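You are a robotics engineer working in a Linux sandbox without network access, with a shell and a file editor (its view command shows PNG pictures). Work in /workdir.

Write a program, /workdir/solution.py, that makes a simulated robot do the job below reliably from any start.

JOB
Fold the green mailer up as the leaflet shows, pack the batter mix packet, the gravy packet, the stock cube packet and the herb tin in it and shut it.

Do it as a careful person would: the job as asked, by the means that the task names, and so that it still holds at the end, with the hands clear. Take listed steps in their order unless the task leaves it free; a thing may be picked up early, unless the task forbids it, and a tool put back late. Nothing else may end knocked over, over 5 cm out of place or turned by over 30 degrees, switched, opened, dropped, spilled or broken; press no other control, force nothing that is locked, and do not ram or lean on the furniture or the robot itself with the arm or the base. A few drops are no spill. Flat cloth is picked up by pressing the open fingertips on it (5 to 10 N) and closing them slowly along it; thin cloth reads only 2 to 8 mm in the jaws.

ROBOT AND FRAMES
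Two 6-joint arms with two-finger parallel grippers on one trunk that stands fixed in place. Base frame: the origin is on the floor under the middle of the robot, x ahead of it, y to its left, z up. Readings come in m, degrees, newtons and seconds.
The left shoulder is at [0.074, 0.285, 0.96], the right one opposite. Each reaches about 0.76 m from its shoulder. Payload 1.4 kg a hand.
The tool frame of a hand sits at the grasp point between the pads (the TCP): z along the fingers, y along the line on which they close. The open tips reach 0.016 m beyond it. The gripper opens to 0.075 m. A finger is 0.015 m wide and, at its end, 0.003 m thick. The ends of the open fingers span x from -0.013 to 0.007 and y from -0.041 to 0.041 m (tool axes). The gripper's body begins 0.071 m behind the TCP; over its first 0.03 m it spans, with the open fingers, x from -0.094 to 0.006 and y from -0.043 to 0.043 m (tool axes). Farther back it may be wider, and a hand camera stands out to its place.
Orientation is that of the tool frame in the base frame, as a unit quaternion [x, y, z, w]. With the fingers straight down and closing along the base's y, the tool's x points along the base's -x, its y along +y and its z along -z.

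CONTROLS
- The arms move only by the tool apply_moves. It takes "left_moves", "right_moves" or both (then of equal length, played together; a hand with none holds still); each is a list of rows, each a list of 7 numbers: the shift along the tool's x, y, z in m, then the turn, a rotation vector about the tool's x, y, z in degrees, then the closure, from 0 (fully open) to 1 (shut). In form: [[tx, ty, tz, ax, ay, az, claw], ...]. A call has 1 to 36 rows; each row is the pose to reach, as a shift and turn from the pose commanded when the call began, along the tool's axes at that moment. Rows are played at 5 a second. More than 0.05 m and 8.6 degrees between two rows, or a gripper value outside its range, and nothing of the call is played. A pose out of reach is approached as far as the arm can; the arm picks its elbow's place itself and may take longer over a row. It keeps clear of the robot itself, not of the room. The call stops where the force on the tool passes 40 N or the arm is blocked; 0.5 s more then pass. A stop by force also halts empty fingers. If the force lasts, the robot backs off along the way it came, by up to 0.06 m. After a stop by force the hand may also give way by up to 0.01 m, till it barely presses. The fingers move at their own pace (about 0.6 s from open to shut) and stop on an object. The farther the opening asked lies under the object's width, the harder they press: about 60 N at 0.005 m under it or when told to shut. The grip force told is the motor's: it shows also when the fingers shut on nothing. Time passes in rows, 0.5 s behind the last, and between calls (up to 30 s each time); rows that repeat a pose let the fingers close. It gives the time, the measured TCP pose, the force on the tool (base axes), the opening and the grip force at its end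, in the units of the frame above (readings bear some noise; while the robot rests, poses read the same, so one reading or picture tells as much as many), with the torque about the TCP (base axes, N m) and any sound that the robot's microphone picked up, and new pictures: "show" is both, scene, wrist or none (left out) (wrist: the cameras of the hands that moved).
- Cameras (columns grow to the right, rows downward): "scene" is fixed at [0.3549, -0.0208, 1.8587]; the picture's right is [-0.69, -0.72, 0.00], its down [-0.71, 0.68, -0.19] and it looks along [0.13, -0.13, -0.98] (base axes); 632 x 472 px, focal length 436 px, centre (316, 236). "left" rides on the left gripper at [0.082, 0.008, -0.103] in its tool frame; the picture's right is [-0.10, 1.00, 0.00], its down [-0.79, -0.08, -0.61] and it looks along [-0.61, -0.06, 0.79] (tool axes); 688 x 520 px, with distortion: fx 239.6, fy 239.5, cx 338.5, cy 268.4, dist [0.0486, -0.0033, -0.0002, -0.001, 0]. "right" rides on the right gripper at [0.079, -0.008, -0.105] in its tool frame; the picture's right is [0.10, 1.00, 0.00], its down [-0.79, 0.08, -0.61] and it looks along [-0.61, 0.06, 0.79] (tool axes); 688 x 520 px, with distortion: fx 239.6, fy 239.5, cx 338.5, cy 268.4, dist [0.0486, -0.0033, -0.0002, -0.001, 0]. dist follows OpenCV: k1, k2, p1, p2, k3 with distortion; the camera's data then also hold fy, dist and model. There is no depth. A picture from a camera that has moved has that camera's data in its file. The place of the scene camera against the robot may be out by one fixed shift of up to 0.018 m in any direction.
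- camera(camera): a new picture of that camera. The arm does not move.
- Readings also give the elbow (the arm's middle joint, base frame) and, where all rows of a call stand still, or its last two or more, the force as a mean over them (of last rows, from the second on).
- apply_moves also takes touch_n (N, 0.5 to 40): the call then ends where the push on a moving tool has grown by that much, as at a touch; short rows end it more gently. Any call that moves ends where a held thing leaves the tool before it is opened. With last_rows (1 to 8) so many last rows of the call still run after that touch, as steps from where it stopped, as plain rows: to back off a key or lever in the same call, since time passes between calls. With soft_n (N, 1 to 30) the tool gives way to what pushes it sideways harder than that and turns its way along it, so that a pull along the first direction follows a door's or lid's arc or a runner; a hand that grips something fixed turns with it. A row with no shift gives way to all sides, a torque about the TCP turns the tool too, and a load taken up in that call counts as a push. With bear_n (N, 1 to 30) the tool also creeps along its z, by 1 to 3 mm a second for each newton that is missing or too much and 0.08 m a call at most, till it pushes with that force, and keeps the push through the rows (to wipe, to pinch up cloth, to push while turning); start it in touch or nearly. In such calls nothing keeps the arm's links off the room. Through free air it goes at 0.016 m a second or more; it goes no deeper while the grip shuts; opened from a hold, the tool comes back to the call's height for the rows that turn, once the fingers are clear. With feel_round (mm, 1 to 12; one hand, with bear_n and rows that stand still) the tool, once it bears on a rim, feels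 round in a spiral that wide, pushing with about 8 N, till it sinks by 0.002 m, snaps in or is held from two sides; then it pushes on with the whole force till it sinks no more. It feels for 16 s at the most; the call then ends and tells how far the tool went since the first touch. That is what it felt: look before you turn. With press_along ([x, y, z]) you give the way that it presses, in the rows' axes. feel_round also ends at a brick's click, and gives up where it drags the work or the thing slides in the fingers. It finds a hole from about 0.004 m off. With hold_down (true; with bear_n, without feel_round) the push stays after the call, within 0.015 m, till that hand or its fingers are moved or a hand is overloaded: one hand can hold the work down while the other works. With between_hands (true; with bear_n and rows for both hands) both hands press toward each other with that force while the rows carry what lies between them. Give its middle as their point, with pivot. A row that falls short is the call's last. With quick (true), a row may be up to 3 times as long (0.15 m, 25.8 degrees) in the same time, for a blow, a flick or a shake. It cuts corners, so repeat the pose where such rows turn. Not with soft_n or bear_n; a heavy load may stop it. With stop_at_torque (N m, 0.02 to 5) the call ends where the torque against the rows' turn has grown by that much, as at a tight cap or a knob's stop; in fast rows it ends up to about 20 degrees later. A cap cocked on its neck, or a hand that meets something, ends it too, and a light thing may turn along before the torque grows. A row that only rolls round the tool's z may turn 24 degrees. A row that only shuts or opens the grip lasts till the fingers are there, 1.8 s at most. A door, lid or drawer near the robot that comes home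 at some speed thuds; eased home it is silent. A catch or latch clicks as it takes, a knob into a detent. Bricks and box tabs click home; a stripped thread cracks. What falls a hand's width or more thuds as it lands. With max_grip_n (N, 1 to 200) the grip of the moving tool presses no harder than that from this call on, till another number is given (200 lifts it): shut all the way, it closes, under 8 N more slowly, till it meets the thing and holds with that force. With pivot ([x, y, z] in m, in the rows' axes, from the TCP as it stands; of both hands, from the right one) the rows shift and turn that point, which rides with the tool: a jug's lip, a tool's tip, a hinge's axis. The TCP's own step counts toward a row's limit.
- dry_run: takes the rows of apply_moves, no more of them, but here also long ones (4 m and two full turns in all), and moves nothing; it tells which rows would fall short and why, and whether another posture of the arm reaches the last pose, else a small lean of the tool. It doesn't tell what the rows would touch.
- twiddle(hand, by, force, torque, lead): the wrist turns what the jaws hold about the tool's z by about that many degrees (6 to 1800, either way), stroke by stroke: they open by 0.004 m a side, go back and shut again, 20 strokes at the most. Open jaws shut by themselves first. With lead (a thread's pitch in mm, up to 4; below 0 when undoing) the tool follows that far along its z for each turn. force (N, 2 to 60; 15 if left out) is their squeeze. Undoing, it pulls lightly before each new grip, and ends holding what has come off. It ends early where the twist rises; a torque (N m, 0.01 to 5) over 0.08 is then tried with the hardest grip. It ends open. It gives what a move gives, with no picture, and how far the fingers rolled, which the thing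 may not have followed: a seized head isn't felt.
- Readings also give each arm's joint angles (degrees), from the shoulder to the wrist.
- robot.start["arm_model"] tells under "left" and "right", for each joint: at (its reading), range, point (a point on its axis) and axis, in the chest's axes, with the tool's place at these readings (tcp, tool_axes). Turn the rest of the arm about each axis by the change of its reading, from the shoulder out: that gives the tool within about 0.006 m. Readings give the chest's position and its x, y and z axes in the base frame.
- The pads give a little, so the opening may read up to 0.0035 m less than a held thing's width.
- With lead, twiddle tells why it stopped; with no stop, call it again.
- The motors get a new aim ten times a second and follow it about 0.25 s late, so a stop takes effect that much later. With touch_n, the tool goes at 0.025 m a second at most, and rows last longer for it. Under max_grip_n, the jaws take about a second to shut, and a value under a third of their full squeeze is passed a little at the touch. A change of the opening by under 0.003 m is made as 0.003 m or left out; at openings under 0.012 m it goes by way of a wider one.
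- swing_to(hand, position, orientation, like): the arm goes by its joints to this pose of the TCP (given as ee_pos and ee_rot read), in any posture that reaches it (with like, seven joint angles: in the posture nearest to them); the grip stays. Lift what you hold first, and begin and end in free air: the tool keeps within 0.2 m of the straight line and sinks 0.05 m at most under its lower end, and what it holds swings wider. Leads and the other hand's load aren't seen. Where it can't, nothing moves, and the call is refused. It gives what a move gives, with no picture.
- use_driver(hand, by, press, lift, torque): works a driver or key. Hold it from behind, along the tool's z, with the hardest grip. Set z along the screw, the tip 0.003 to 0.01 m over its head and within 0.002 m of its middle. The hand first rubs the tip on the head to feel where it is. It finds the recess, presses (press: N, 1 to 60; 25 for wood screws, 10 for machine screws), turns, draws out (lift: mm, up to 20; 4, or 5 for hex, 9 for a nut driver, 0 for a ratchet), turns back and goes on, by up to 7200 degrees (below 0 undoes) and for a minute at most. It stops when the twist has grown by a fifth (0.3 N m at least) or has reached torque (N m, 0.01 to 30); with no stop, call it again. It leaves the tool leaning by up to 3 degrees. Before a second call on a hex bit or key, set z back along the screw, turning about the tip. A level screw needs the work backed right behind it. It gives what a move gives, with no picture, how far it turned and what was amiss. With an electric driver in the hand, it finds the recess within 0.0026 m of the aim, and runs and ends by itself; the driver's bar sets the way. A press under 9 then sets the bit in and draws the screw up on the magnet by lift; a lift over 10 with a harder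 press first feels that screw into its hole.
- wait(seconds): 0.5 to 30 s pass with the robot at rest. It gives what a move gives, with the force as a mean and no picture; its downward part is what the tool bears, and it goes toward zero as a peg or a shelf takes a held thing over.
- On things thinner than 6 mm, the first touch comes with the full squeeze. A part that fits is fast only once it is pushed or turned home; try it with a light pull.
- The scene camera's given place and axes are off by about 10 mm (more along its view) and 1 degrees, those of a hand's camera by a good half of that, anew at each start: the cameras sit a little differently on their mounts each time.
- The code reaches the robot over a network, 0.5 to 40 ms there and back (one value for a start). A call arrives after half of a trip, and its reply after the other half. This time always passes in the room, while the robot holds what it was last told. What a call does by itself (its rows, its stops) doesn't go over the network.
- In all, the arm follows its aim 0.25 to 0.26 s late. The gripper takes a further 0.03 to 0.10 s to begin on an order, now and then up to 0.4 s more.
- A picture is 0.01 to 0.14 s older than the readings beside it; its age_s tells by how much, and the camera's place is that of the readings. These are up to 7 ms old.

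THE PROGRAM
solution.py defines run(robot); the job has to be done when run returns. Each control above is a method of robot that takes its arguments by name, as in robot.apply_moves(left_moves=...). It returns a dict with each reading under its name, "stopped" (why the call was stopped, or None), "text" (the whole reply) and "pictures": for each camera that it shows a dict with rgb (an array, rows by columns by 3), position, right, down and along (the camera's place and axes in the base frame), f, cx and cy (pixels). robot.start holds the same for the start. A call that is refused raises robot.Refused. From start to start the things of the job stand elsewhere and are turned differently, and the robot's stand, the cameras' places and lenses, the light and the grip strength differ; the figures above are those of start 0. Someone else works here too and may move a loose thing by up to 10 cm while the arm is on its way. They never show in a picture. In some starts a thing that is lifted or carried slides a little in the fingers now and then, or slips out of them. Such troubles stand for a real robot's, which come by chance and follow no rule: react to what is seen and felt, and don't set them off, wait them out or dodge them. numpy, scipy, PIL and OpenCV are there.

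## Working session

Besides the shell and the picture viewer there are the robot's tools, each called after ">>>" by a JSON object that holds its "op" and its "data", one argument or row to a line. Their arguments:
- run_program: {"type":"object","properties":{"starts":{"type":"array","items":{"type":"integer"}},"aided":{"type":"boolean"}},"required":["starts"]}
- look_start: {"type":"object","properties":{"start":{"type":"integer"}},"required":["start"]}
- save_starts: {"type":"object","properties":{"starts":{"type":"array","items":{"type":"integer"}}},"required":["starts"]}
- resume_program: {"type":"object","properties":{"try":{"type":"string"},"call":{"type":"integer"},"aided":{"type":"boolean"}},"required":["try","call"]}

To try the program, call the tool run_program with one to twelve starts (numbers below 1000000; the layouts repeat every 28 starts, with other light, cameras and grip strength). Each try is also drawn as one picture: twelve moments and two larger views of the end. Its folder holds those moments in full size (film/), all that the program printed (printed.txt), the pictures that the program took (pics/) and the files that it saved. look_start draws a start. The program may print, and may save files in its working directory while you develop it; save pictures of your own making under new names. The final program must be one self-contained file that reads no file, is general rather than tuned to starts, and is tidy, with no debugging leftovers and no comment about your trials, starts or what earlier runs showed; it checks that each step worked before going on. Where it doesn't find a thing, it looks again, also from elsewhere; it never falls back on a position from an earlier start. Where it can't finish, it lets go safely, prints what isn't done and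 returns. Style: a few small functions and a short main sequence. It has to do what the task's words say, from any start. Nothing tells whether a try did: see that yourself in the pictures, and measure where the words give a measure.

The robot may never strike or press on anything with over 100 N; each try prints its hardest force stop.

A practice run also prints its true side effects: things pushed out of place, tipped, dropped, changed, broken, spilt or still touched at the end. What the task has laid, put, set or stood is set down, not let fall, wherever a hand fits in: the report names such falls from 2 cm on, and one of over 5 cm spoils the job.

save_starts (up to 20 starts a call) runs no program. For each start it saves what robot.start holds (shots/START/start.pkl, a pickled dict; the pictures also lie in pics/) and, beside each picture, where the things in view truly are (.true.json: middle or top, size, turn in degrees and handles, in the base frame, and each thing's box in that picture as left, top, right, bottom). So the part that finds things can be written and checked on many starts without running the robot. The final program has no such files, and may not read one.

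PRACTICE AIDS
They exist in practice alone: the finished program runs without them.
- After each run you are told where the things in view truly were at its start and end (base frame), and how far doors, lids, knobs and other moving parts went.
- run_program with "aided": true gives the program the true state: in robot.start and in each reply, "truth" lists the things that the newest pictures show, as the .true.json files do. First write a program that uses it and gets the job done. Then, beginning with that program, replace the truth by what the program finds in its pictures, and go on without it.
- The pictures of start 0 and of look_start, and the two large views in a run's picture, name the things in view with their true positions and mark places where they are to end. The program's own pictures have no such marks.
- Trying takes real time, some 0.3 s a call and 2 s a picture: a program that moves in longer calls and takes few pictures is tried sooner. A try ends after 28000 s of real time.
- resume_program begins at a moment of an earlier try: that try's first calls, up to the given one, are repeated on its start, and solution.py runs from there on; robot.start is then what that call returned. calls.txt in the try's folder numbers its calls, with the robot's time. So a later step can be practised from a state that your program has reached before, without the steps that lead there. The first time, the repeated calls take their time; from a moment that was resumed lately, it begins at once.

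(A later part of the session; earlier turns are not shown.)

View /workdir/view/all0.png

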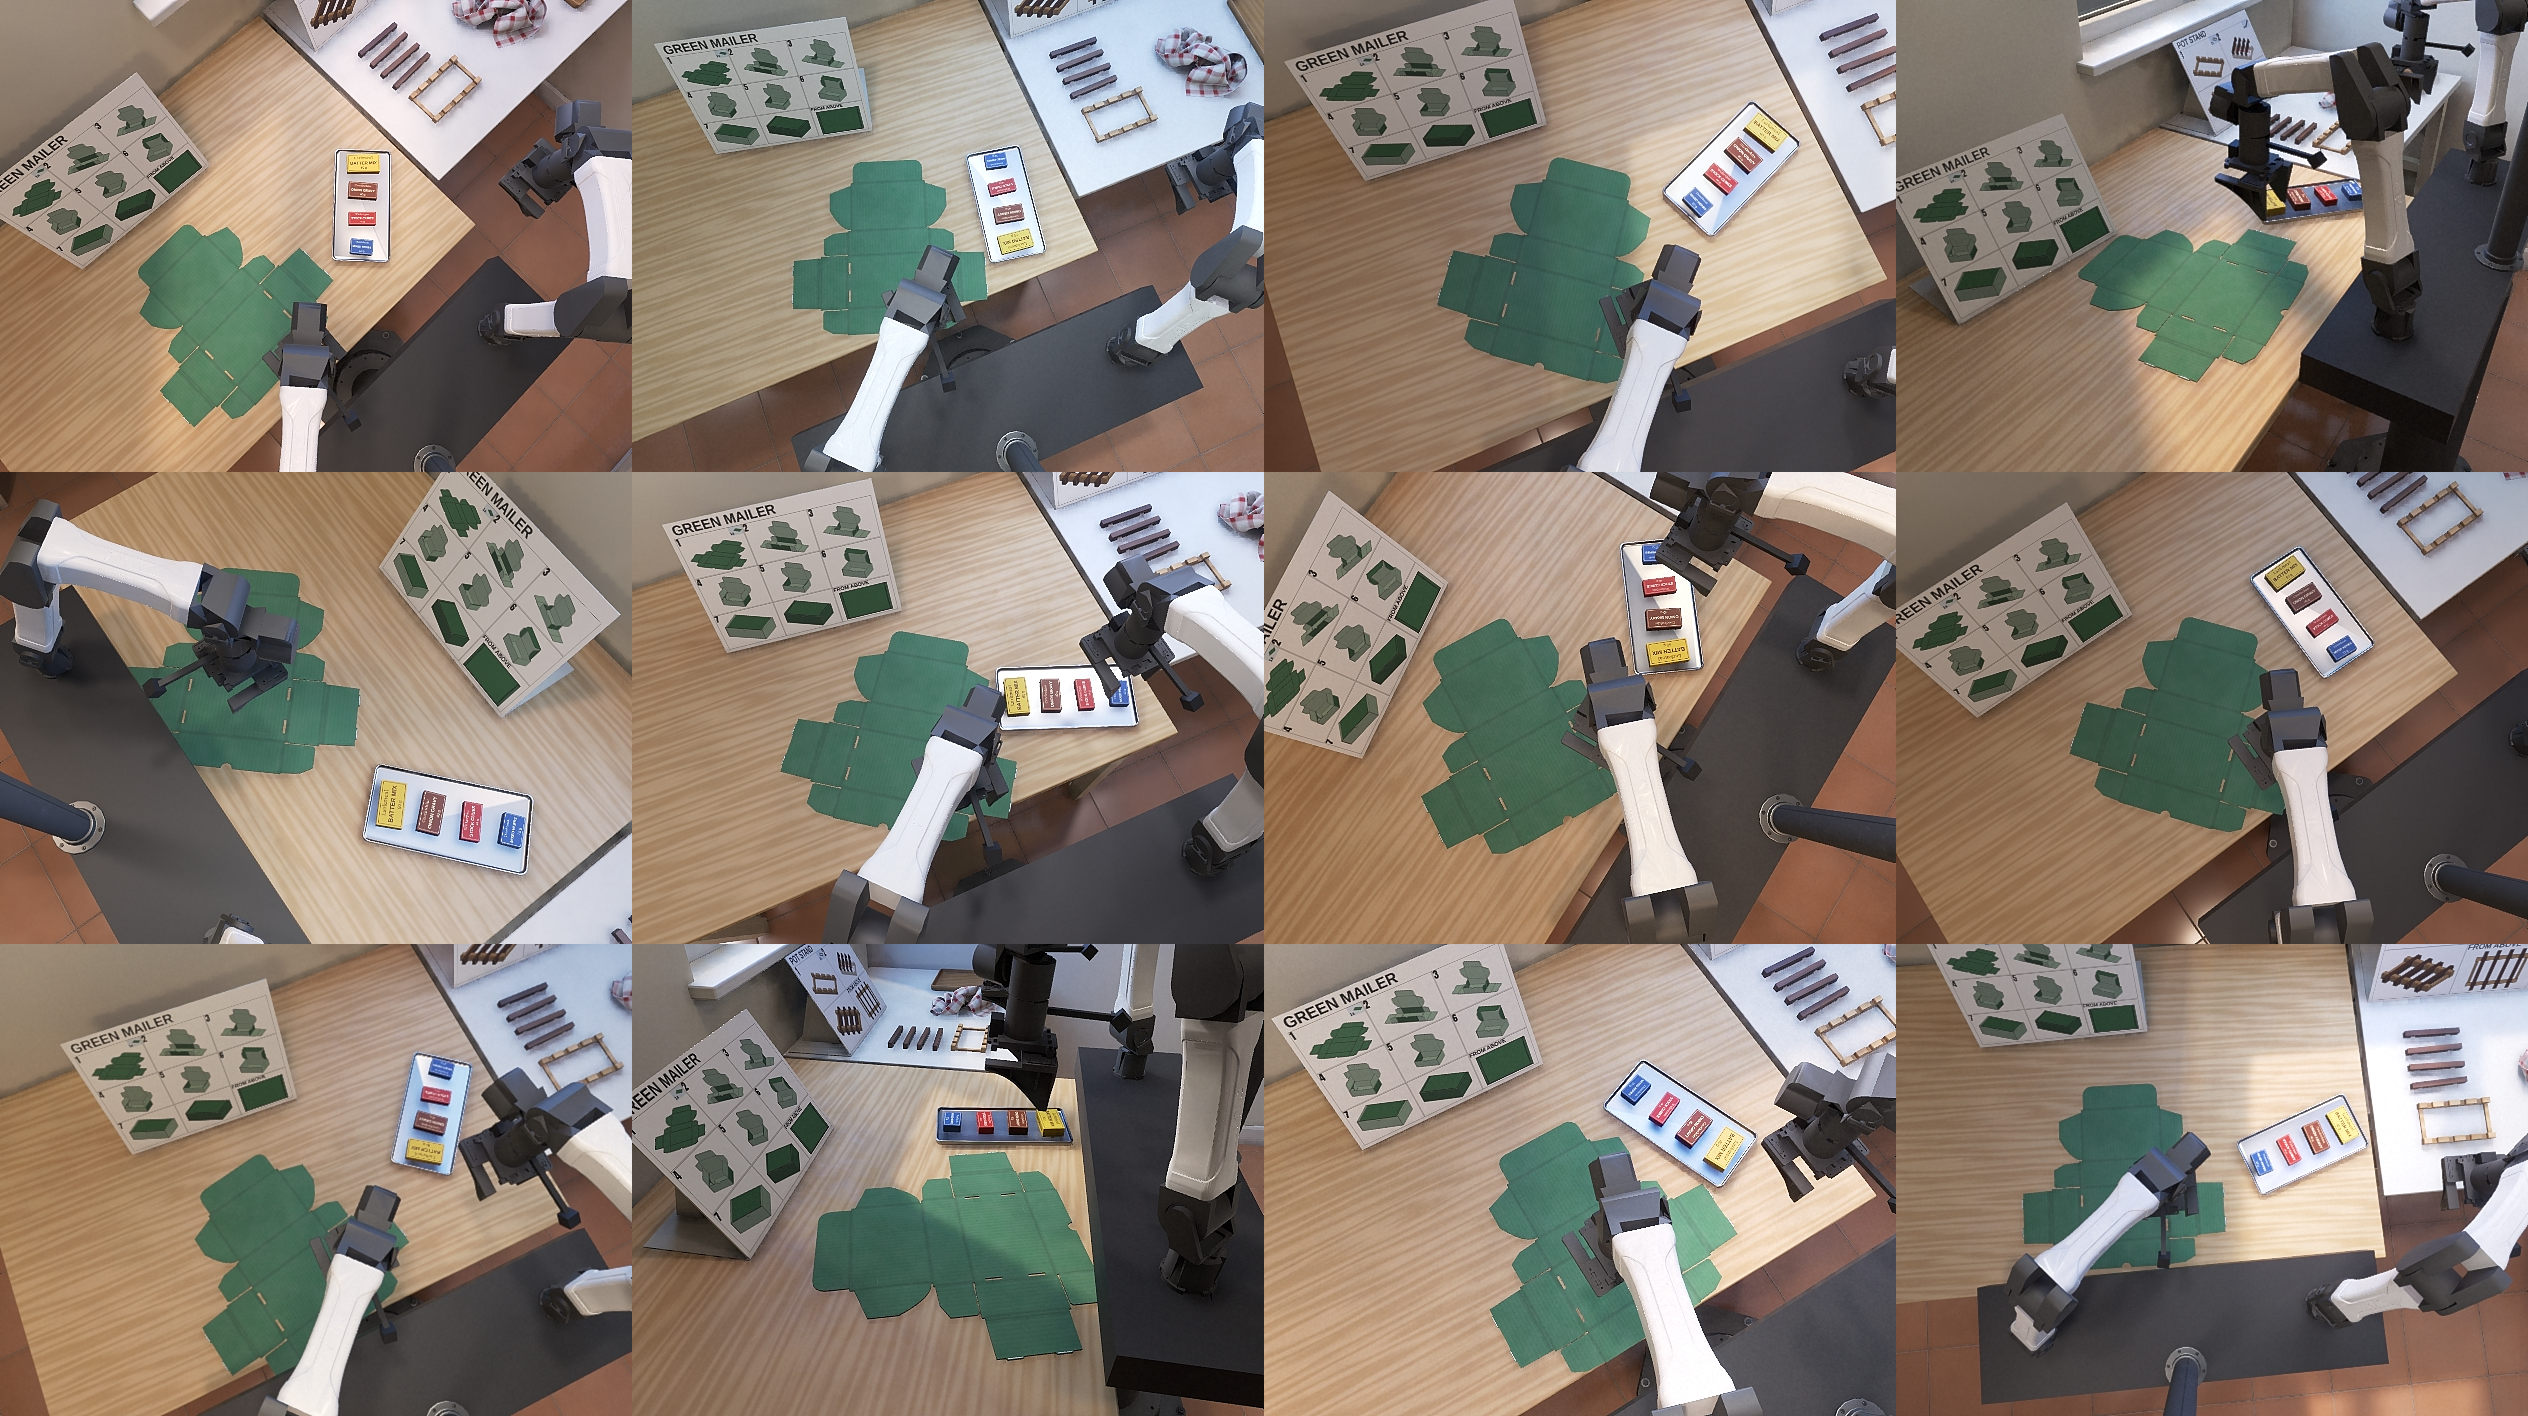

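View /workdir/view/leaf.png

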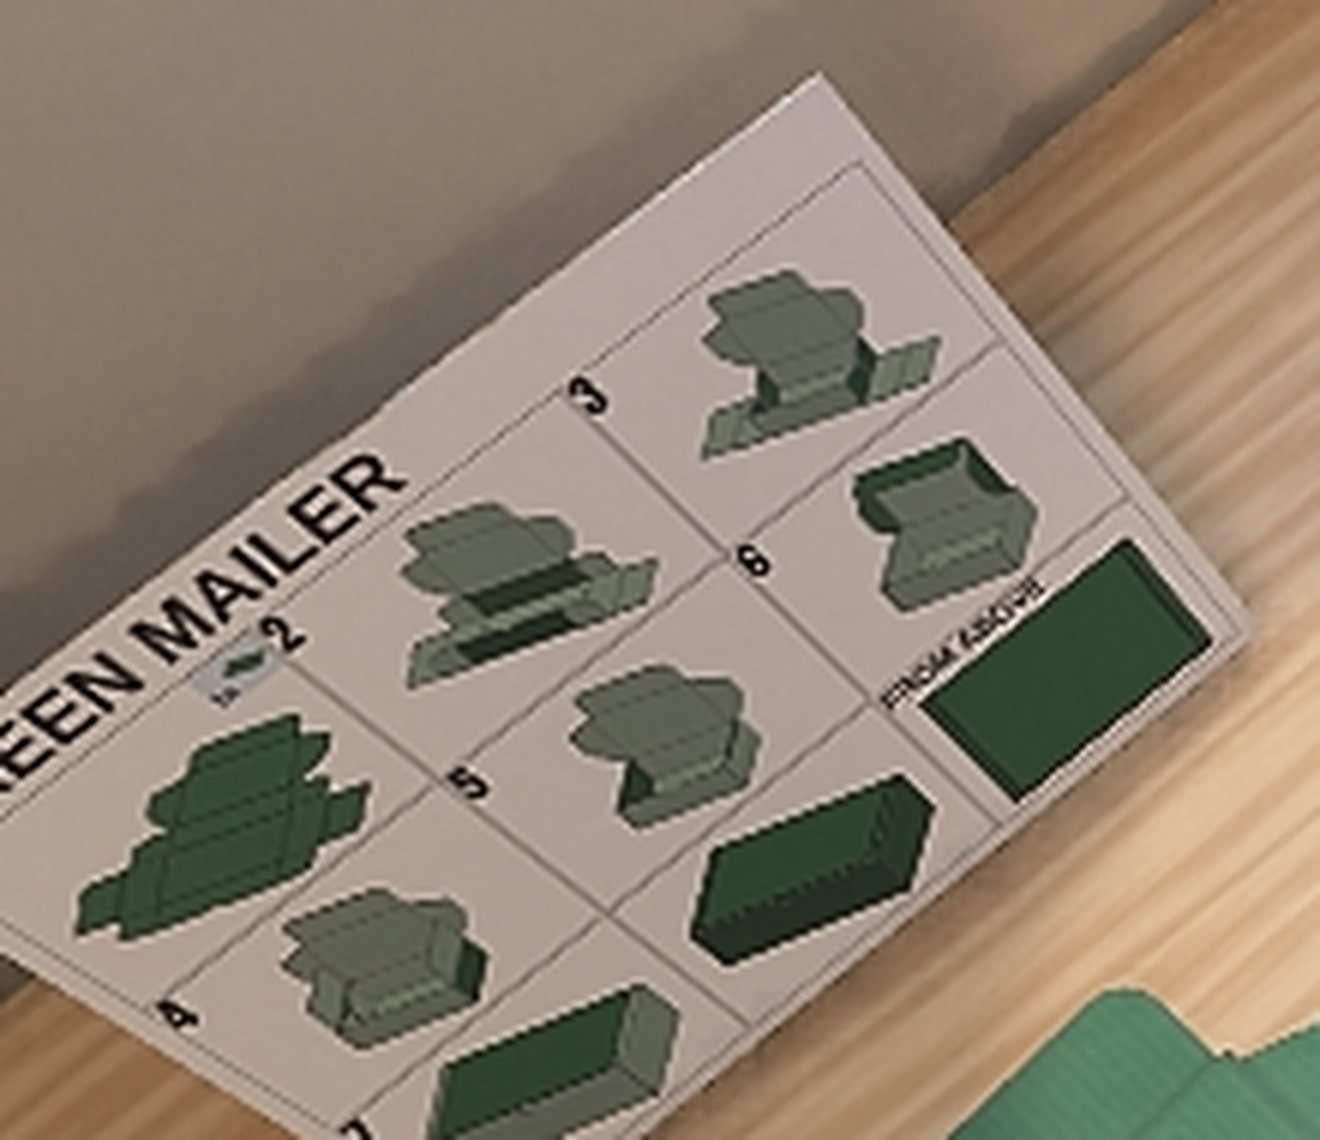

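```bash
cd /workdir; python3 -c "
import json,numpy as np,glob,collections,pickle
parts=collections.defaultdict(list)
for i in range(28):
  for c in ['scene','left','right']:
    t=json.load(open(f'shots/{i}/pics/000_{c}.true.json'))['things']
    m=[x for x in t if x['name']=='green mailer']
    if not m: continue
    m=m[0]; a=np.radians(m['yaw']); R=np.array([[np.cos(a),-np.sin(a),0],[np.sin(a),np.cos(a),0],[0,0,1]]); o=np.array(m['centre'])
    for x in t:
        if 'pivot' in x:
            parts[x['name']].append(np.r_[R.T@(np.array(x['centre'])-o),R.T@(np.array(x['pivot'])-o),R.T@np.array(x['axis']),R.T@(np.array(x['handles'][0])-o) if 'handles' in x else [np.nan]*3,x['shut_open'],x['now']])
        else: parts[x['name']].append(np.zeros(1))
np.set_printoptions(precision=4,suppress=True,linewidth=200)
for k,v in sorted(parts.items()): print(k,len(v),np.nanmean(v,0))
for i in range(28):
    s=pickle.load(open(f'shots/{i}/start.pkl','rb')); p=s['pictures']['scene']
    print(i,p['position'],p['along'],p['f'],p['rgb'].shape,s['left_ee_pos'],s['right_ee_pos'],s['chest position'],s['pictures']['left']['f'],s['pictures']['left']['rgb'].shape)
" 2>&1 | grep -v Warn
```

```text
batter mix packet 84 [0.]
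gravy packet 84 [0.]
green mailer 84 [0.]
green mailer back wall 84 [-0.0001  0.0991  0.     -0.      0.0664  0.      1.     -0.0005  0.         nan     nan     nan 90.      0.      0.    ]
green mailer front wall 84 [-0.     -0.0988  0.     -0.0001 -0.0665  0.     -1.      0.0005  0.         nan     nan     nan 90.      0.      0.    ]
green mailer inside 84 [0.]
green mailer left back ear 18 [-0.135   0.0979  0.     -0.1049  0.1     0.      0.0011  1.0002  0.     -0.1592  0.0942  0.     90.      0.      0.    ]
green mailer left front ear 57 [-0.1349 -0.0978  0.     -0.1049 -0.0997  0.      0.0009  0.9995  0.     -0.1594 -0.0936  0.     90.      0.      0.    ]
green mailer left inner wall 9 [-0.2122  0.      0.     -0.1802  0.0002  0.      0.0028  0.9989  0.     -0.2361  0.0004  0.     90.      0.      0.    ]
green mailer left outer wall 57 [-0.1411 -0.      0.     -0.1083 -0.0001  0.      0.0006  0.9995  0.         nan     nan     nan 90.      0.      0.    ]
green mailer left wall top 24 [-0.1771  0.0001  0.     -0.1734 -0.      0.      0.0008  1.0005  0.         nan     nan     nan 90.      0.      0.    ]
green mailer lid 27 [-0.0003  0.1962  0.     -0.0003  0.1312  0.      1.0009  0.0003  0.         nan     nan     nan 90.      0.      0.    ]
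green mailer right back ear 72 [ 0.1347  0.0977  0.      0.1048  0.0997  0.     -0.0003 -1.0001  0.      0.1592  0.0937  0.     90.      0.      0.    ]
green mailer right front ear 81 [ 0.1348 -0.0977  0.      0.1049 -0.0998  0.     -0.0005 -0.9999  0.      0.1594 -0.0939  0.     90.      0.      0.    ]
green mailer right inner wall 72 [ 0.2122 -0.      0.      0.18    0.      0.     -0.0003 -0.9999  0.      0.2363 -0.      0.     90.      0.      0.    ]
green mailer right lid wing 39 [ 0.1209  0.198   0.      0.0965  0.195   0.      0.001  -1.0007  0.      0.1447  0.2123  0.     90.      0.      0.    ]
green mailer right outer wall 84 [ 0.1409  0.0001  0.      0.1081 -0.0001  0.     -0.0005 -1.      0.         nan     nan     nan 90.      0.      0.    ]
green mailer right wall top 84 [ 0.1768 -0.      0.      0.1733  0.      0.     -0.0005 -1.      0.         nan     nan     nan 90.      0.      0.    ]
green mailer tuck flap 6 [ 0.0003  0.2898  0.      0.0004  0.2607  0.      1.0026 -0.0015  0.      0.0006  0.3111  0.     90.      0.      0.    ]
herb tin 84 [0.]
pot stand frame 15 [0.]
small steel tray 27 [0.]
stock cube packet 84 [0.]
0 [ 0.3549 -0.0208  1.8587] [ 0.134  -0.1292 -0.9825] 435.8 (472, 632, 3) [0.2718, 0.0322, 0.9521] [0.2124, -0.5137, 0.9947] [0.0001, -0.0001, 0.9601] 239.6 (520, 688, 3)
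1 [0.2479 0.0601 1.8876] [ 0.1954 -0.0804 -0.9774] 455.7 (472, 632, 3) [0.2619, 0.0702, 1.0045] [0.2863, -0.5637, 0.9533] [-0.0002, 0.0, 0.9599] 239.6 (520, 688, 3)
2 [0.3301 0.152  1.8705] [ 0.1691 -0.0687 -0.9832] 522.2 (472, 632, 3) [0.2703, 0.038, 0.9536] [0.231, -0.498, 0.9982] [0.0003, -0.0001, 0.96] 239.6 (520, 688, 3)
3 [-0.1256  1.1299  1.572 ] [ 0.4456 -0.6999 -0.5582] 648.4 (472, 632, 3) [0.3462, 0.1892, 0.9511] [0.2621, -0.4628, 0.9717] [-0.0, -0.0001, 0.96] 239.6 (520, 688, 3)
4 [ 0.1783 -0.3742  1.8199] [ 0.2143  0.2965 -0.9307] 580.5 (472, 632, 3) [0.2721, 0.0232, 0.9532] [0.2214, -0.6097, 0.9519] [-0.0, 0.0, 0.96] 239.6 (520, 688, 3)
5 [0.1482 0.1077 1.7672] [ 0.3597 -0.1547 -0.9202] 505.2 (472, 632, 3) [0.2703, 0.0408, 0.9524] [0.368, -0.3007, 0.9496] [0.0, -0.0001, 0.9599] 239.6 (520, 688, 3)
6 [0.31   0.1238 1.8015] [ 0.07   -0.1055 -0.992 ] 507.9 (472, 632, 3) [0.2701, 0.0422, 0.9765] [0.3001, -0.258, 1.0203] [0.0, 0.0, 0.96] 239.6 (520, 688, 3)
7 [0.3312 0.2809 1.8878] [ 0.1649 -0.1195 -0.979 ] 524.2 (472, 632, 3) [0.3021, 0.1442, 0.9828] [0.269, -0.4553, 1.008] [-0.0001, 0.0, 0.9599] 239.6 (520, 688, 3)
8 [0.266  0.1258 1.8239] [ 0.2135 -0.0988 -0.9719] 463.2 (472, 632, 3) [0.2695, 0.0435, 0.9521] [0.3014, -0.2536, 1.0036] [-0.0, 0.0, 0.96] 239.6 (520, 688, 3)
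9 [0.295  0.7822 1.3604] [ 0.123  -0.7823 -0.6107] 508.1 (472, 632, 3) [0.2656, 0.073, 0.9914] [0.2848, -0.1722, 1.0136] [0.0002, 0.0001, 0.9598] 239.6 (520, 688, 3)
10 [0.2445 0.3488 1.7743] [ 0.2825 -0.1695 -0.9442] 542.2 (472, 632, 3) [0.3325, 0.2119, 0.9483] [0.3068, -0.1254, 0.9708] [-0.0001, -0.0, 0.96] 239.6 (520, 688, 3)
11 [ 0.2338 -0.067   1.9363] [ 0.1056 -0.0091 -0.9944] 490.9 (472, 632, 3) [0.2729, -0.0056, 0.9541] [0.2376, -0.6004, 0.9522] [-0.0003, -0.0, 0.9598] 239.6 (520, 688, 3)
12 [0.2554 0.2777 2.1958] [ 0.1385 -0.1065 -0.9846] 601.8 (472, 632, 3) [0.3174, 0.239, 1.0248] [0.2866, -0.4268, 1.0024] [-0.0001, -0.0001, 0.9601] 239.6 (520, 688, 3)
13 [0.3659 0.2415 1.8498] [ 0.1748 -0.233  -0.9567] 435.0 (472, 632, 3) [0.2721, 0.0189, 0.9537] [0.2101, -0.5057, 0.9976] [0.0001, -0.0001, 0.9601] 239.6 (520, 688, 3)
14 [-0.0079  0.292   2.106 ] [ 0.2797 -0.2116 -0.9365] 648.4 (472, 632, 3) [0.3241, 0.0709, 0.9544] [0.2422, -0.4809, 1.0153] [0.0002, 0.0, 0.9599] 239.6 (520, 688, 3)
15 [0.237  0.3919 1.7179] [ 0.1385 -0.2959 -0.9451] 472.9 (472, 632, 3) [0.318, 0.1064, 0.9513] [0.3583, -0.1623, 0.951] [-0.0002, 0.0001, 0.9599] 239.6 (520, 688, 3)
16 [0.3229 0.2331 1.7459] [ 0.1545 -0.2064 -0.9662] 412.7 (472, 632, 3) [0.3123, 0.1093, 0.9518] [0.318, -0.2333, 1.0059] [0.0001, -0.0002, 0.9601] 239.6 (520, 688, 3)
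17 [0.1568 0.9738 1.7761] [ 0.2298 -0.6598 -0.7154] 648.4 (472, 632, 3) [0.3242, 0.0888, 0.9511] [0.2889, -0.5607, 0.9541] [0.0001, 0.0001, 0.9599] 239.6 (520, 688, 3)
18 [0.3283 0.7112 1.5508] [ 0.1521 -0.6013 -0.7844] 482.8 (472, 632, 3) [0.3472, 0.1924, 0.9527] [0.2989, -0.1463, 1.018] [-0.0001, -0.0, 0.9599] 239.6 (520, 688, 3)
19 [0.194  0.1782 1.7849] [ 0.1942 -0.136  -0.9715] 479.0 (472, 632, 3) [0.2707, 0.0367, 0.9888] [0.3021, -0.2525, 0.9512] [0.0, 0.0001, 0.9598] 239.6 (520, 688, 3)
20 [0.2366 0.1652 1.822 ] [ 0.0688 -0.1096 -0.9916] 448.5 (472, 632, 3) [0.265, 0.0503, 0.954] [0.3664, -0.2336, 0.9517] [-0.0001, -0.0, 0.9598] 239.6 (520, 688, 3)
21 [ 0.4054 -0.4151  1.7981] [ 0.0674  0.2411 -0.9681] 491.2 (472, 632, 3) [0.2721, 0.0164, 0.9534] [0.2956, -0.2624, 0.9996] [-0.0, -0.0001, 0.9602] 239.6 (520, 688, 3)
22 [0.2661 0.2031 1.8655] [ 0.1862 -0.1542 -0.9703] 459.6 (472, 632, 3) [0.2638, 0.0793, 0.9848] [0.2405, -0.488, 1.0164] [0.0001, 0.0, 0.96] 239.6 (520, 688, 3)
23 [ 0.3389 -0.0518  1.8724] [ 0.0794 -0.0373 -0.9961] 488.7 (472, 632, 3) [0.2704, 0.0442, 0.9535] [0.2092, -0.5081, 1.0029] [0.0001, 0.0001, 0.9601] 239.6 (520, 688, 3)
24 [0.2429 0.1247 1.8348] [ 0.1918 -0.1116 -0.9751] 518.7 (472, 632, 3) [0.2568, 0.0852, 0.991] [0.2371, -0.4912, 1.0201] [0.0, 0.0001, 0.9601] 239.6 (520, 688, 3)
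25 [0.2366 0.1419 2.2162] [ 0.1607 -0.0849 -0.9834] 619.9 (472, 632, 3) [0.3701, 0.1968, 0.9523] [0.3324, -0.5125, 0.9536] [0.0, -0.0001, 0.96] 239.6 (520, 688, 3)
26 [0.3533 0.181  1.8272] [ 0.1513 -0.1043 -0.983 ] 480.2 (472, 632, 3) [0.2705, 0.0406, 0.9922] [0.2961, -0.2606, 1.0202] [-0.0001, 0.0, 0.96] 239.6 (520, 688, 3)
27 [0.2129 0.1502 1.858 ] [ 0.1051 -0.145  -0.9838] 449.9 (472, 632, 3) [0.2712, 0.0203, 0.9538] [0.3358, -0.3416, 0.9511] [-0.0001, 0.0, 0.9599] 239.6 (520, 688, 3)
```

>>> {"op": "look_start", "data": {
  "start": 10
}}

```text
clock: 0.0
left_ee_pos: [0.3325, 0.2119, 0.9483]
left_ee_rot: [0.005, 1.0, -0.002, -0.003]
left_contact_force: [-0.3, 0.0, 0.5]
left_ft_torque: [0.03, -0.02, -0.03]
left_finger_gap: 0.0749
left_gripper_force: 0.0
left_joint angles: [15.5, 12.9, 0.0, 97.4, 69.9, 89.7, 14.9]
left_elbow: [0.136, 0.279, 1.217]
right_ee_pos: [0.3068, -0.1254, 0.9708]
right_ee_rot: [-0.007, 1.0, 0.004, -0.003]
right_contact_force: [0.8, 0.9, -0.1]
right_ft_torque: [0.01, -0.04, 0.01]
right_finger_gap: 0.0749
right_gripper_force: 0.1
right_joint angles: [30.8, 14.7, 0.0, 90.0, 75.2, 89.4, 29.9]
right_elbow: [0.135, -0.2549, 1.2151]
chest position: [-0.0001, -0.0, 0.96]
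chest axes: [[1.0, 0.0, 0.0], [0.0, 1.0, 0.0], [0.0, 0.0, 1.0]]
pictures: runs/003_start10/pics/000_scene.png, runs/003_start10/pics/000_right.png, runs/003_start10/pics/000_left.png
```

```bash
cd /workdir; python3 -c "
import pickle,numpy as np
from PIL import Image
W=Image.new('RGB',(632*3,472*2))
for k,i in enumerate([3,9,17,18,4,20]):
    s=pickle.load(open(f'shots/{i}/start.pkl','rb'))['pictures']
    W.paste(Image.fromarray(s['scene']['rgb']),(632*(k%3),472*(k//3)))
W.save('view/a.png')
s=pickle.load(open('shots/10/start.pkl','rb'))['pictures']
Image.fromarray(s['left']['rgb']).resize((1376,1040),Image.LANCZOS).save('view/b.png')
"

```

```text
(no output)
```

View /workdir/view/a.png

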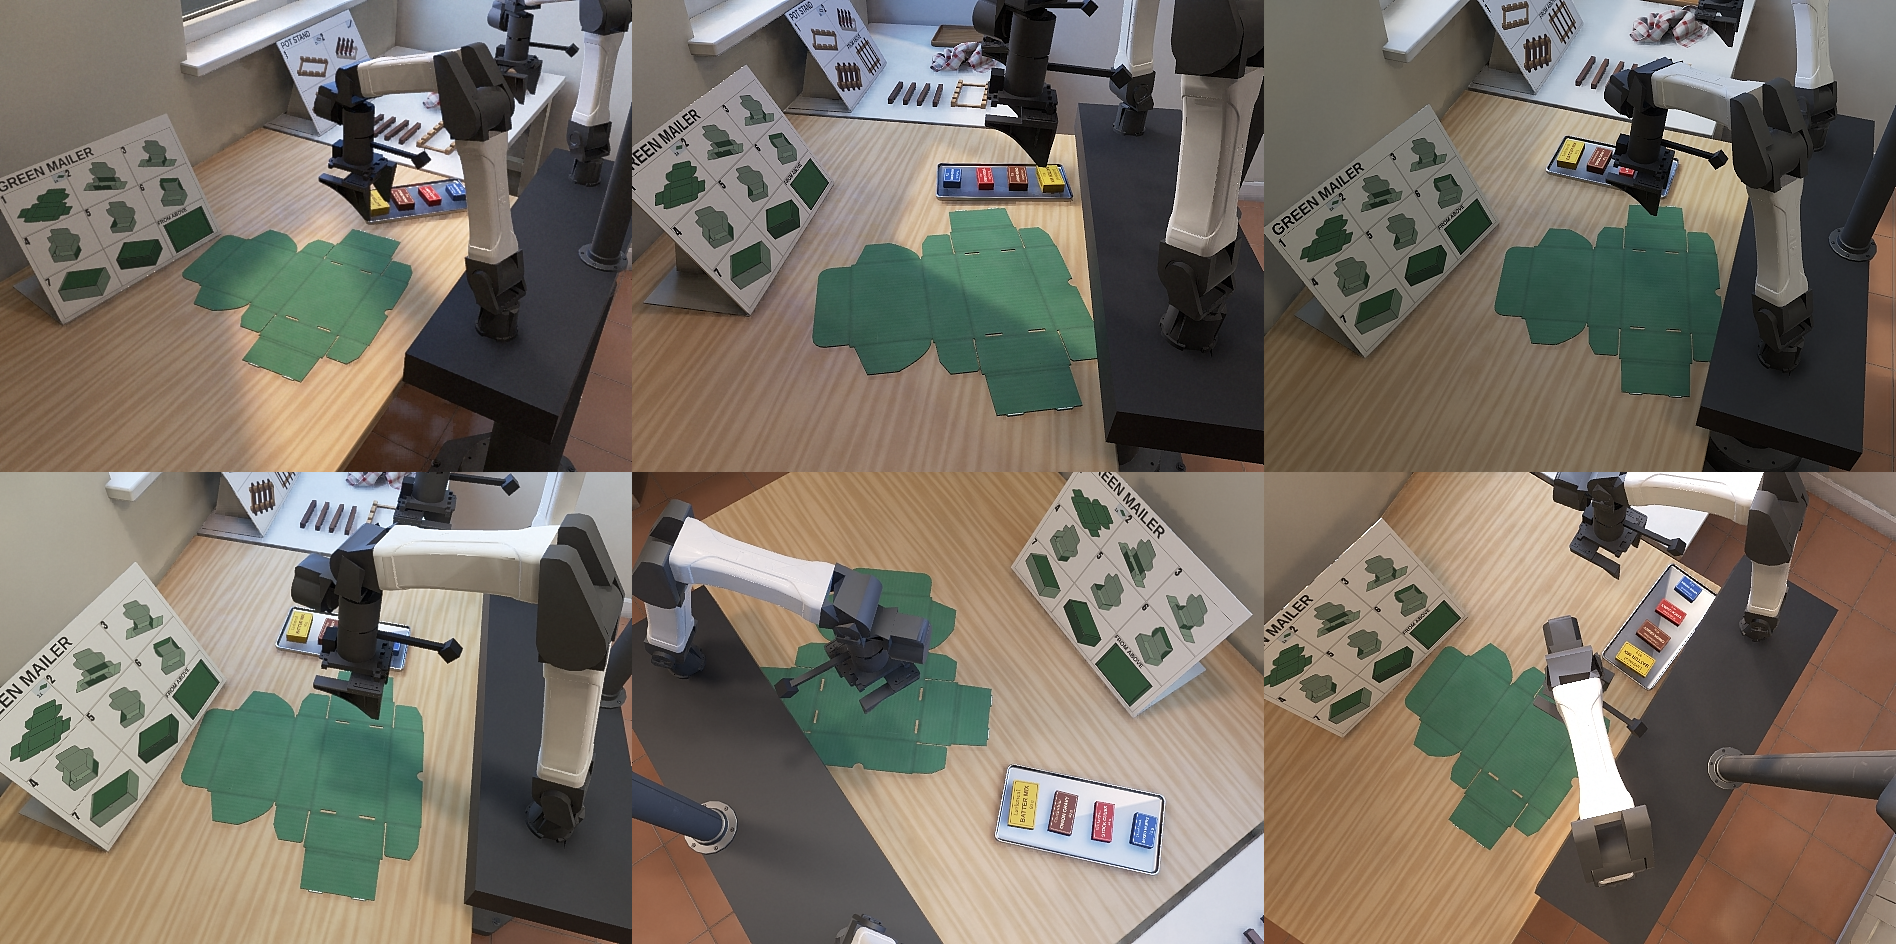

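View /workdir/view/b.png

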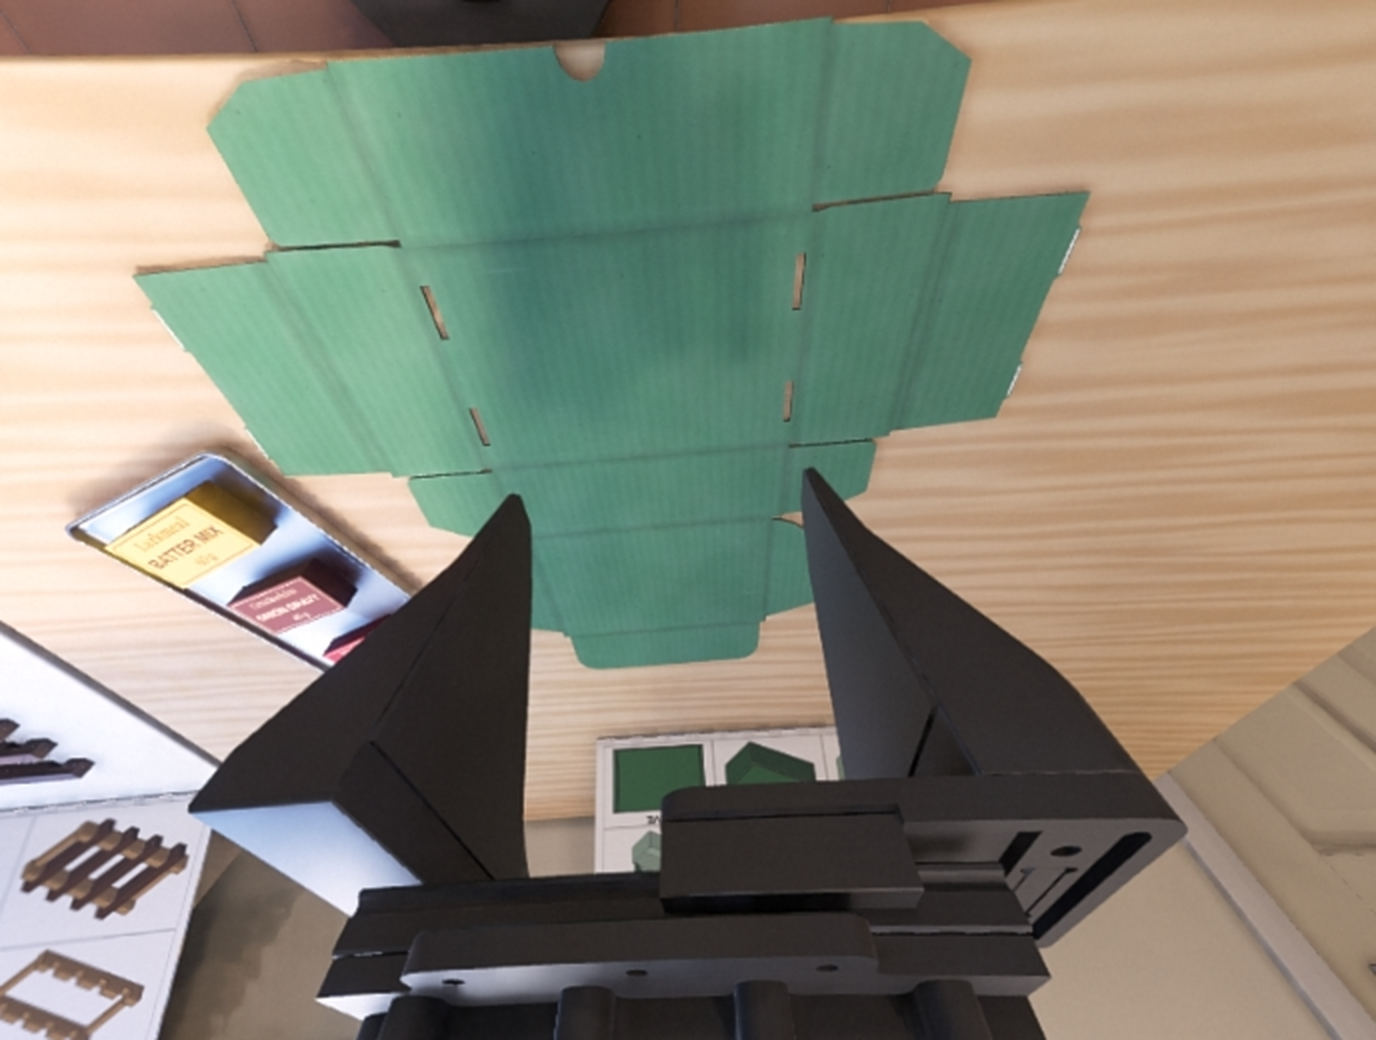

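```bash
cd /workdir; python3 -c "import mujoco" ; python3 -c "import matplotlib; print('mpl')"; python3 -c "import numba"; which gcc g++ cc; python3 --version
python3 - <<'E'
import pickle,numpy as np
np.set_printoptions(precision=4,suppress=True,linewidth=200)
from scipy.spatial.transform import Rotation as Rot
for st in [0,10]:
  s=pickle.load(open(f'shots/{st}/start.pkl','rb'))
  for h in ['left','right']:
    m=s['arm_model'][h]
    # zero pose
    pts=[np.array(p) for p in m['point']]; ax=[np.array(a) for a in m['axis']]; tcp=np.array(m['tcp']); T=np.array(m['tool_axes']).T
    q=np.array([0,0,0,90,90,90,0])-np.array(m['at'])
    for i in range(7):
        if i==2: continue
        R=Rot.from_rotvec(ax[i]/np.linalg.norm(ax[i])*np.radians(q[i])).as_matrix()
        for j in range(i+1,7):
            pts[j]=pts[i]+R@(pts[j]-pts[i]); ax[j]=R@ax[j]
        tcp=pts[i]+R@(tcp-pts[i]); T=R@T
    print(h); print(np.c_[np.array(pts),np.array(ax)]); print(tcp); print(T)
E
cat > solution.py <<'E'
import os, sys, numpy as np
def run(robot):
    print(os.getcwd(), os.listdir('.'), __file__ if '__file__' in globals() else None)
    print([a for a in dir(robot) if not a.startswith('_')])
    print(robot.start.keys())
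    print(robot.start.get('truth'))
    r=robot.apply_moves(left_moves=[[0,0,-0.02,0,0,0,0],[0,0,-0.04,0,0,0,0]])
    print(r.keys()); print(r['text']); print(r.get('truth'))
    r=robot.dry_run(left_moves=[[0,0,-0.02,0,0,0,0],[-0.5,0,0.1,0,0,0,0]])
    print(r)
    r=robot.swing_to(hand='left',position=[0.45,0.2,0.95],orientation=[0,1,0,0])
    print(r['text'])
    r=robot.wait(seconds=1)
    print(r['text'])
    r=robot.camera(camera='left')
    print(r.keys(), r['text'])
E
```

```text
Python 3.13.15
left
[[ 0.06    0.3    -0.0409  0.      0.     -1.    ]
 [ 0.08    0.2999  0.      0.0001  1.      0.    ]
 [ 0.08    0.2999  0.      0.      0.      0.    ]
 [ 0.08    0.3     0.264   0.0001  1.     -0.    ]
 [ 0.325   0.3     0.324   0.0001  1.     -0.    ]
 [ 0.3645  0.3     0.25    0.9999 -0.0001  0.0001]
 [ 0.325   0.2999  0.2147 -0.0001 -0.      1.    ]]
[0.281  0.3    0.0837]
[[-1.      0.      0.0001]
 [ 0.0001  1.      0.    ]
 [-0.0001  0.0001 -1.    ]]
right
[[ 0.06   -0.3    -0.0409  0.      0.      1.    ]
 [ 0.08   -0.3     0.      0.      1.      0.    ]
 [ 0.08   -0.3     0.      0.      0.      0.    ]
 [ 0.08   -0.3     0.264   0.      1.      0.    ]
 [ 0.325  -0.3     0.324   0.      1.      0.    ]
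 [ 0.3645 -0.3001  0.25   -1.      0.     -0.0001]
 [ 0.325  -0.3     0.2147  0.0001 -0.0001 -1.    ]]
[ 0.281  -0.3     0.0837]
[[-1.      0.0001  0.0001]
 [ 0.0001  1.     -0.0001]
 [-0.0002 -0.     -1.    ]]
left
[[ 0.06    0.3    -0.0409  0.      0.     -1.    ]
 [ 0.08    0.3     0.      0.      1.      0.    ]
 [ 0.08    0.3     0.      0.      0.      0.    ]
 [ 0.08    0.3     0.264   0.      1.      0.    ]
 [ 0.325   0.3     0.324   0.      1.      0.    ]
 [ 0.3645  0.3     0.2499  1.     -0.     -0.0002]
 [ 0.325   0.3     0.2147  0.0001 -0.0001  1.    ]]
[0.2809 0.3    0.0837]
[[-1.      0.     -0.0001]
 [ 0.      1.      0.0001]
 [ 0.0002  0.0001 -1.    ]]
right
[[ 0.06   -0.3    -0.0409  0.      0.      1.    ]
 [ 0.08   -0.3    -0.      0.0001  1.      0.    ]
 [ 0.08   -0.3    -0.      0.      0.      0.    ]
 [ 0.08   -0.3     0.264   0.0001  1.     -0.    ]
 [ 0.3251 -0.3     0.324   0.0001  1.     -0.    ]
 [ 0.3645 -0.3     0.25   -1.      0.0001  0.0001]
 [ 0.325  -0.3001  0.2147 -0.      0.     -1.    ]]
[ 0.2809 -0.3001  0.0837]
[[-1.      0.     -0.    ]
 [-0.      1.      0.    ]
 [ 0.      0.0001 -1.    ]]Traceback (most recent call last):
  File "<string>", line 1, in <module>
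    import matplotlib; print('mpl')
    ^^^^^^^^^^^^^^^^^
ModuleNotFoundError: No module named 'matplotlib'
Traceback (most recent call last):
  File "<string>", line 1, in <module>
    import numba
ModuleNotFoundError: No module named 'numba'
which: no gcc in (/usr/local/sbin:/usr/local/bin:/usr/sbin:/usr/bin:/sbin:/bin)
which: no g++ in (/usr/local/sbin:/usr/local/bin:/usr/sbin:/usr/bin:/sbin:/bin)
which: no cc in (/usr/local/sbin:/usr/local/bin:/usr/sbin:/usr/bin:/sbin:/bin)
```

>>> {"op": "run_program", "data": {
  "starts": [10],
  "aided": true
}}

```text
start 10: the program ran to its end; ended at 4 s after 5 calls; force stops 0; side effects: none; picture: runs/004_start10/film.png
truly, at the start (base frame, m): green mailer middle [0.368, 0.188, 0.741], turned -89.0 degrees; batter mix packet middle [0.471, -0.13, 0.755], turned 115.0 degrees; green mailer inside top [0.372, 0.188, 0.743], turned -89.0 degrees; gravy packet middle [0.539, -0.101, 0.754], turned 110.0 degrees; stock cube packet middle [0.608, -0.073, 0.753], turned 114.0 degrees; herb tin middle [0.676, -0.045, 0.754], turned 109.0 degrees; green mailer front wall middle [0.269, 0.186, 0.741], turned to 0.0 degrees (shut 90.0, open 0.0); green mailer left outer wall middle [0.366, 0.329, 0.741], turned to 0.0 degrees (shut 90.0, open 0.0); green mailer left front ear middle [0.268, 0.321, 0.741], turned to -0.0 degrees (shut 90.0, open 0.0); green mailer back wall middle [0.467, 0.19, 0.741], turned to -0.0 degrees (shut 90.0, open 0.0); green mailer right inner wall middle [0.372, -0.024, 0.741], turned to 0.0 degrees (shut 90.0, open 0.0); green mailer left wall top middle [0.365, 0.365, 0.741], turned to 0.0 degrees (shut 90.0, open 0.0); green mailer right outer wall middle [0.371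, 0.047, 0.741], turned to 0.0 degrees (shut 90.0, open 0.0); green mailer right front ear middle [0.273, 0.051, 0.741], turned to -0.0 degrees (shut 90.0, open 0.0); green mailer left back ear middle [0.463, 0.324, 0.741], turned to 0.0 degrees (shut 90.0, open 0.0); green mailer right wall top middle [0.371, 0.011, 0.741], turned to 0.0 degrees (shut 90.0, open 0.0)
truly, at the end (base frame, m): green mailer middle [0.368, 0.188, 0.741], turned -89.0 degrees; batter mix packet middle [0.471, -0.13, 0.755], turned 115.0 degrees; green mailer inside top [0.372, 0.188, 0.743], turned -89.0 degrees; gravy packet middle [0.539, -0.101, 0.754], turned 110.0 degrees; stock cube packet middle [0.608, -0.073, 0.753], turned 114.0 degrees; herb tin middle [0.676, -0.045, 0.754], turned 109.0 degrees; green mailer back wall middle [0.467, 0.19, 0.741], turned to -0.0 degrees (shut 90.0, open 0.0); green mailer lid middle [0.565, 0.191, 0.741], turned to 0.0 degrees (shut 90.0, open 0.0); green mailer left back ear middle [0.463, 0.324, 0.741], turned to 0.0 degrees (shut 90.0, open 0.0); green mailer right back ear middle [0.468, 0.055, 0.741], turned to 0.0 degrees (shut 90.0, open 0.0); green mailer right inner wall middle [0.372, -0.024, 0.741], turned to 0.0 degrees (shut 90.0, open 0.0); green mailer left outer wall middle [0.366, 0.329, 0.741], turned to 0.0 degrees (shut 90.0, open 0.0); green mailer right outer wall middle [0.371, 0.047, 0.741], turned to 0.0 degrees (shut 90.0, open 0.0); green mailer left lid wing middle [0.564, 0.313, 0.741], turned to 0.0 degrees (shut 90.0, open 0.0); green mailer right lid wing middle [0.568, 0.07, 0.741], turned to 0.0 degrees (shut 90.0, open 0.0); green mailer right wall top middle [0.371, 0.011, 0.741], turned to 0.0 degrees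 (shut 90.0, open 0.0)
truly, parts that move: green mailer front wall turns from 90 (shut) to 0 (open) degrees: 0 at the start, 0 to 0 on the way, 0 at the end; green mailer left outer wall turns from 90 (shut) to 0 (open) degrees: 0 at the start, 0 to 0 on the way, 0 at the end; green mailer left front ear turns from 90 (shut) to 0 (open) degrees: -0 at the start, -0 to -0 on the way, -0 at the end; green mailer back wall turns from 90 (shut) to 0 (open) degrees: -0 at the start, -0 to -0 on the way, -0 at the end; green mailer right inner wall turns from 90 (shut) to 0 (open) degrees: 0 at the start, 0 to 0 on the way, 0 at the end; green mailer left wall top turns from 90 (shut) to 0 (open) degrees: 0 at the start, 0 to 0 on the way, 0 at the end; green mailer right outer wall turns from 90 (shut) to 0 (open) degrees: 0 at the start, 0 to 0 on the way, 0 at the end; green mailer right front ear turns from 90 (shut) to 0 (open) degrees: -0 at the start, -0 to -0 on the way, -0 at the end
, 0.0], 'pivot': [0.371, 0.015, 0.741], 'now': 0.0, 'shut_open': [90.0, 0.0]}, {'name': 'green mailer left wall top', 'centre': [0.365, 0.365, 0.741], 'moves': 'turns', 'axis': [1.0, 0.02, 0.0], 'pivot': [0.365, 0.361, 0.741], 'now': 0.0, 'shut_open': [90.0, 0.0]}, {'name': 'green mailer right outer wall', 'centre': [0.371, 0.047, 0.741], 'moves': 'turns', 'axis': [-1.0, -0.02, 0.0], 'pivot': [0.37, 0.08, 0.741], 'now': 0.0, 'shut_open': [90.0, 0.0]}, {'name': 'green mailer right front ear', 'centre': [0.273, 0.051, 0.741], 'handles': [[0.277, 0.027, 0.741]], 'moves': 'turns', 'axis': [-1.0, -0.02, 0.0], 'pivot': [0.27, 0.081, 0.741], 'now': -0.0, 'shut_open': [90.0, 0.0]}, {'name': 'green mailer left back ear', 'centre': [0.463, 0.324, 0.741], 'handles': [[0.459, 0.349, 0.741]], 'moves':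 'turns', 'axis': [1.0, 0.02, 0.0], 'pivot': [0.466, 0.295, 0.741], 'now': 0.0, 'shut_open': [90.0, 0.0]}], 'pictures': {}}
clock: 2.1
left_ee_pos: [0.4489, 0.1975, 0.9477]
left_ee_rot: [-0.005, 1.0, -0.003, 0.003]
left_contact_force: [-2.8, 1.0, -1.5]
left_ft_torque: [0.0, 0.0, 0.01]
left_finger_gap: 0.0749
left_gripper_force: 0.1
left_joint angles: [13.2, 40.8, 0.0, 56.4, 82.4, 89.8, 13.8]
left_elbow: [0.248, 0.256, 1.1601]
right_ee_pos: [0.3068, -0.1253, 0.9708]
right_ee_rot: [-0.008, 1.0, 0.004, -0.003]
right_contact_force: [-0.1, 0.6, 0.2]
right_ft_torque: [0.01, 0.01, -0.01]
right_finger_gap: 0.0749
right_gripper_force: 0.0
right_joint angles: [30.8, 14.7, 0.0, 90.0, 75.2, 89.4, 29.9]
right_elbow: [0.135, -0.2549, 1.2151]
chest position: [-0.0001, -0.0, 0.96]
chest axes: [[1.0, 0.0, 0.0], [0.0, 1.0, 0.0], [0.0, 0.0, 1.0]]
clock: 3.6
left_ee_pos: [0.4483, 0.1977, 0.95]
left_ee_rot: [-0.004, 1.0, -0.002, 0.002]
left_contact_force: [-2.5, 0.4, -1.0]
left_mean force: [-3.01, 0.19, -0.97]
left_ft_torque: [-0.04, -0.01, 0.01]
left_finger_gap: 0.0749
left_gripper_force: 0.1
left_joint angles: [13.2, 40.9, 0.0, 55.8, 83.0, 89.8, 13.6]
left_elbow: [0.248, 0.256, 1.1601]
right_ee_pos: [0.3068, -0.1252, 0.9708]
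right_ee_rot: [-0.008, 1.0, 0.004, -0.003]
right_contact_force: [-0.6, 0.1, -1.0]
right_mean force: [-0.15, 0.06, 0.0]
right_ft_torque: [0.02, -0.02, 0.01]
right_finger_gap: 0.0749
right_gripper_force: 0.1
right_joint angles: [30.8, 14.7, 0.0, 90.0, 75.2, 89.4, 29.9]
right_elbow: [0.135, -0.2549, 1.2151]
chest position: [-0.0001, -0.0, 0.96]
chest axes: [[1.0, 0.0, 0.0], [0.0, 1.0, 0.0], [0.0, 0.0, 1.0]]
dict_keys(['stopped', 'text', 'taken', 'truth', 'pictures']) taken
```

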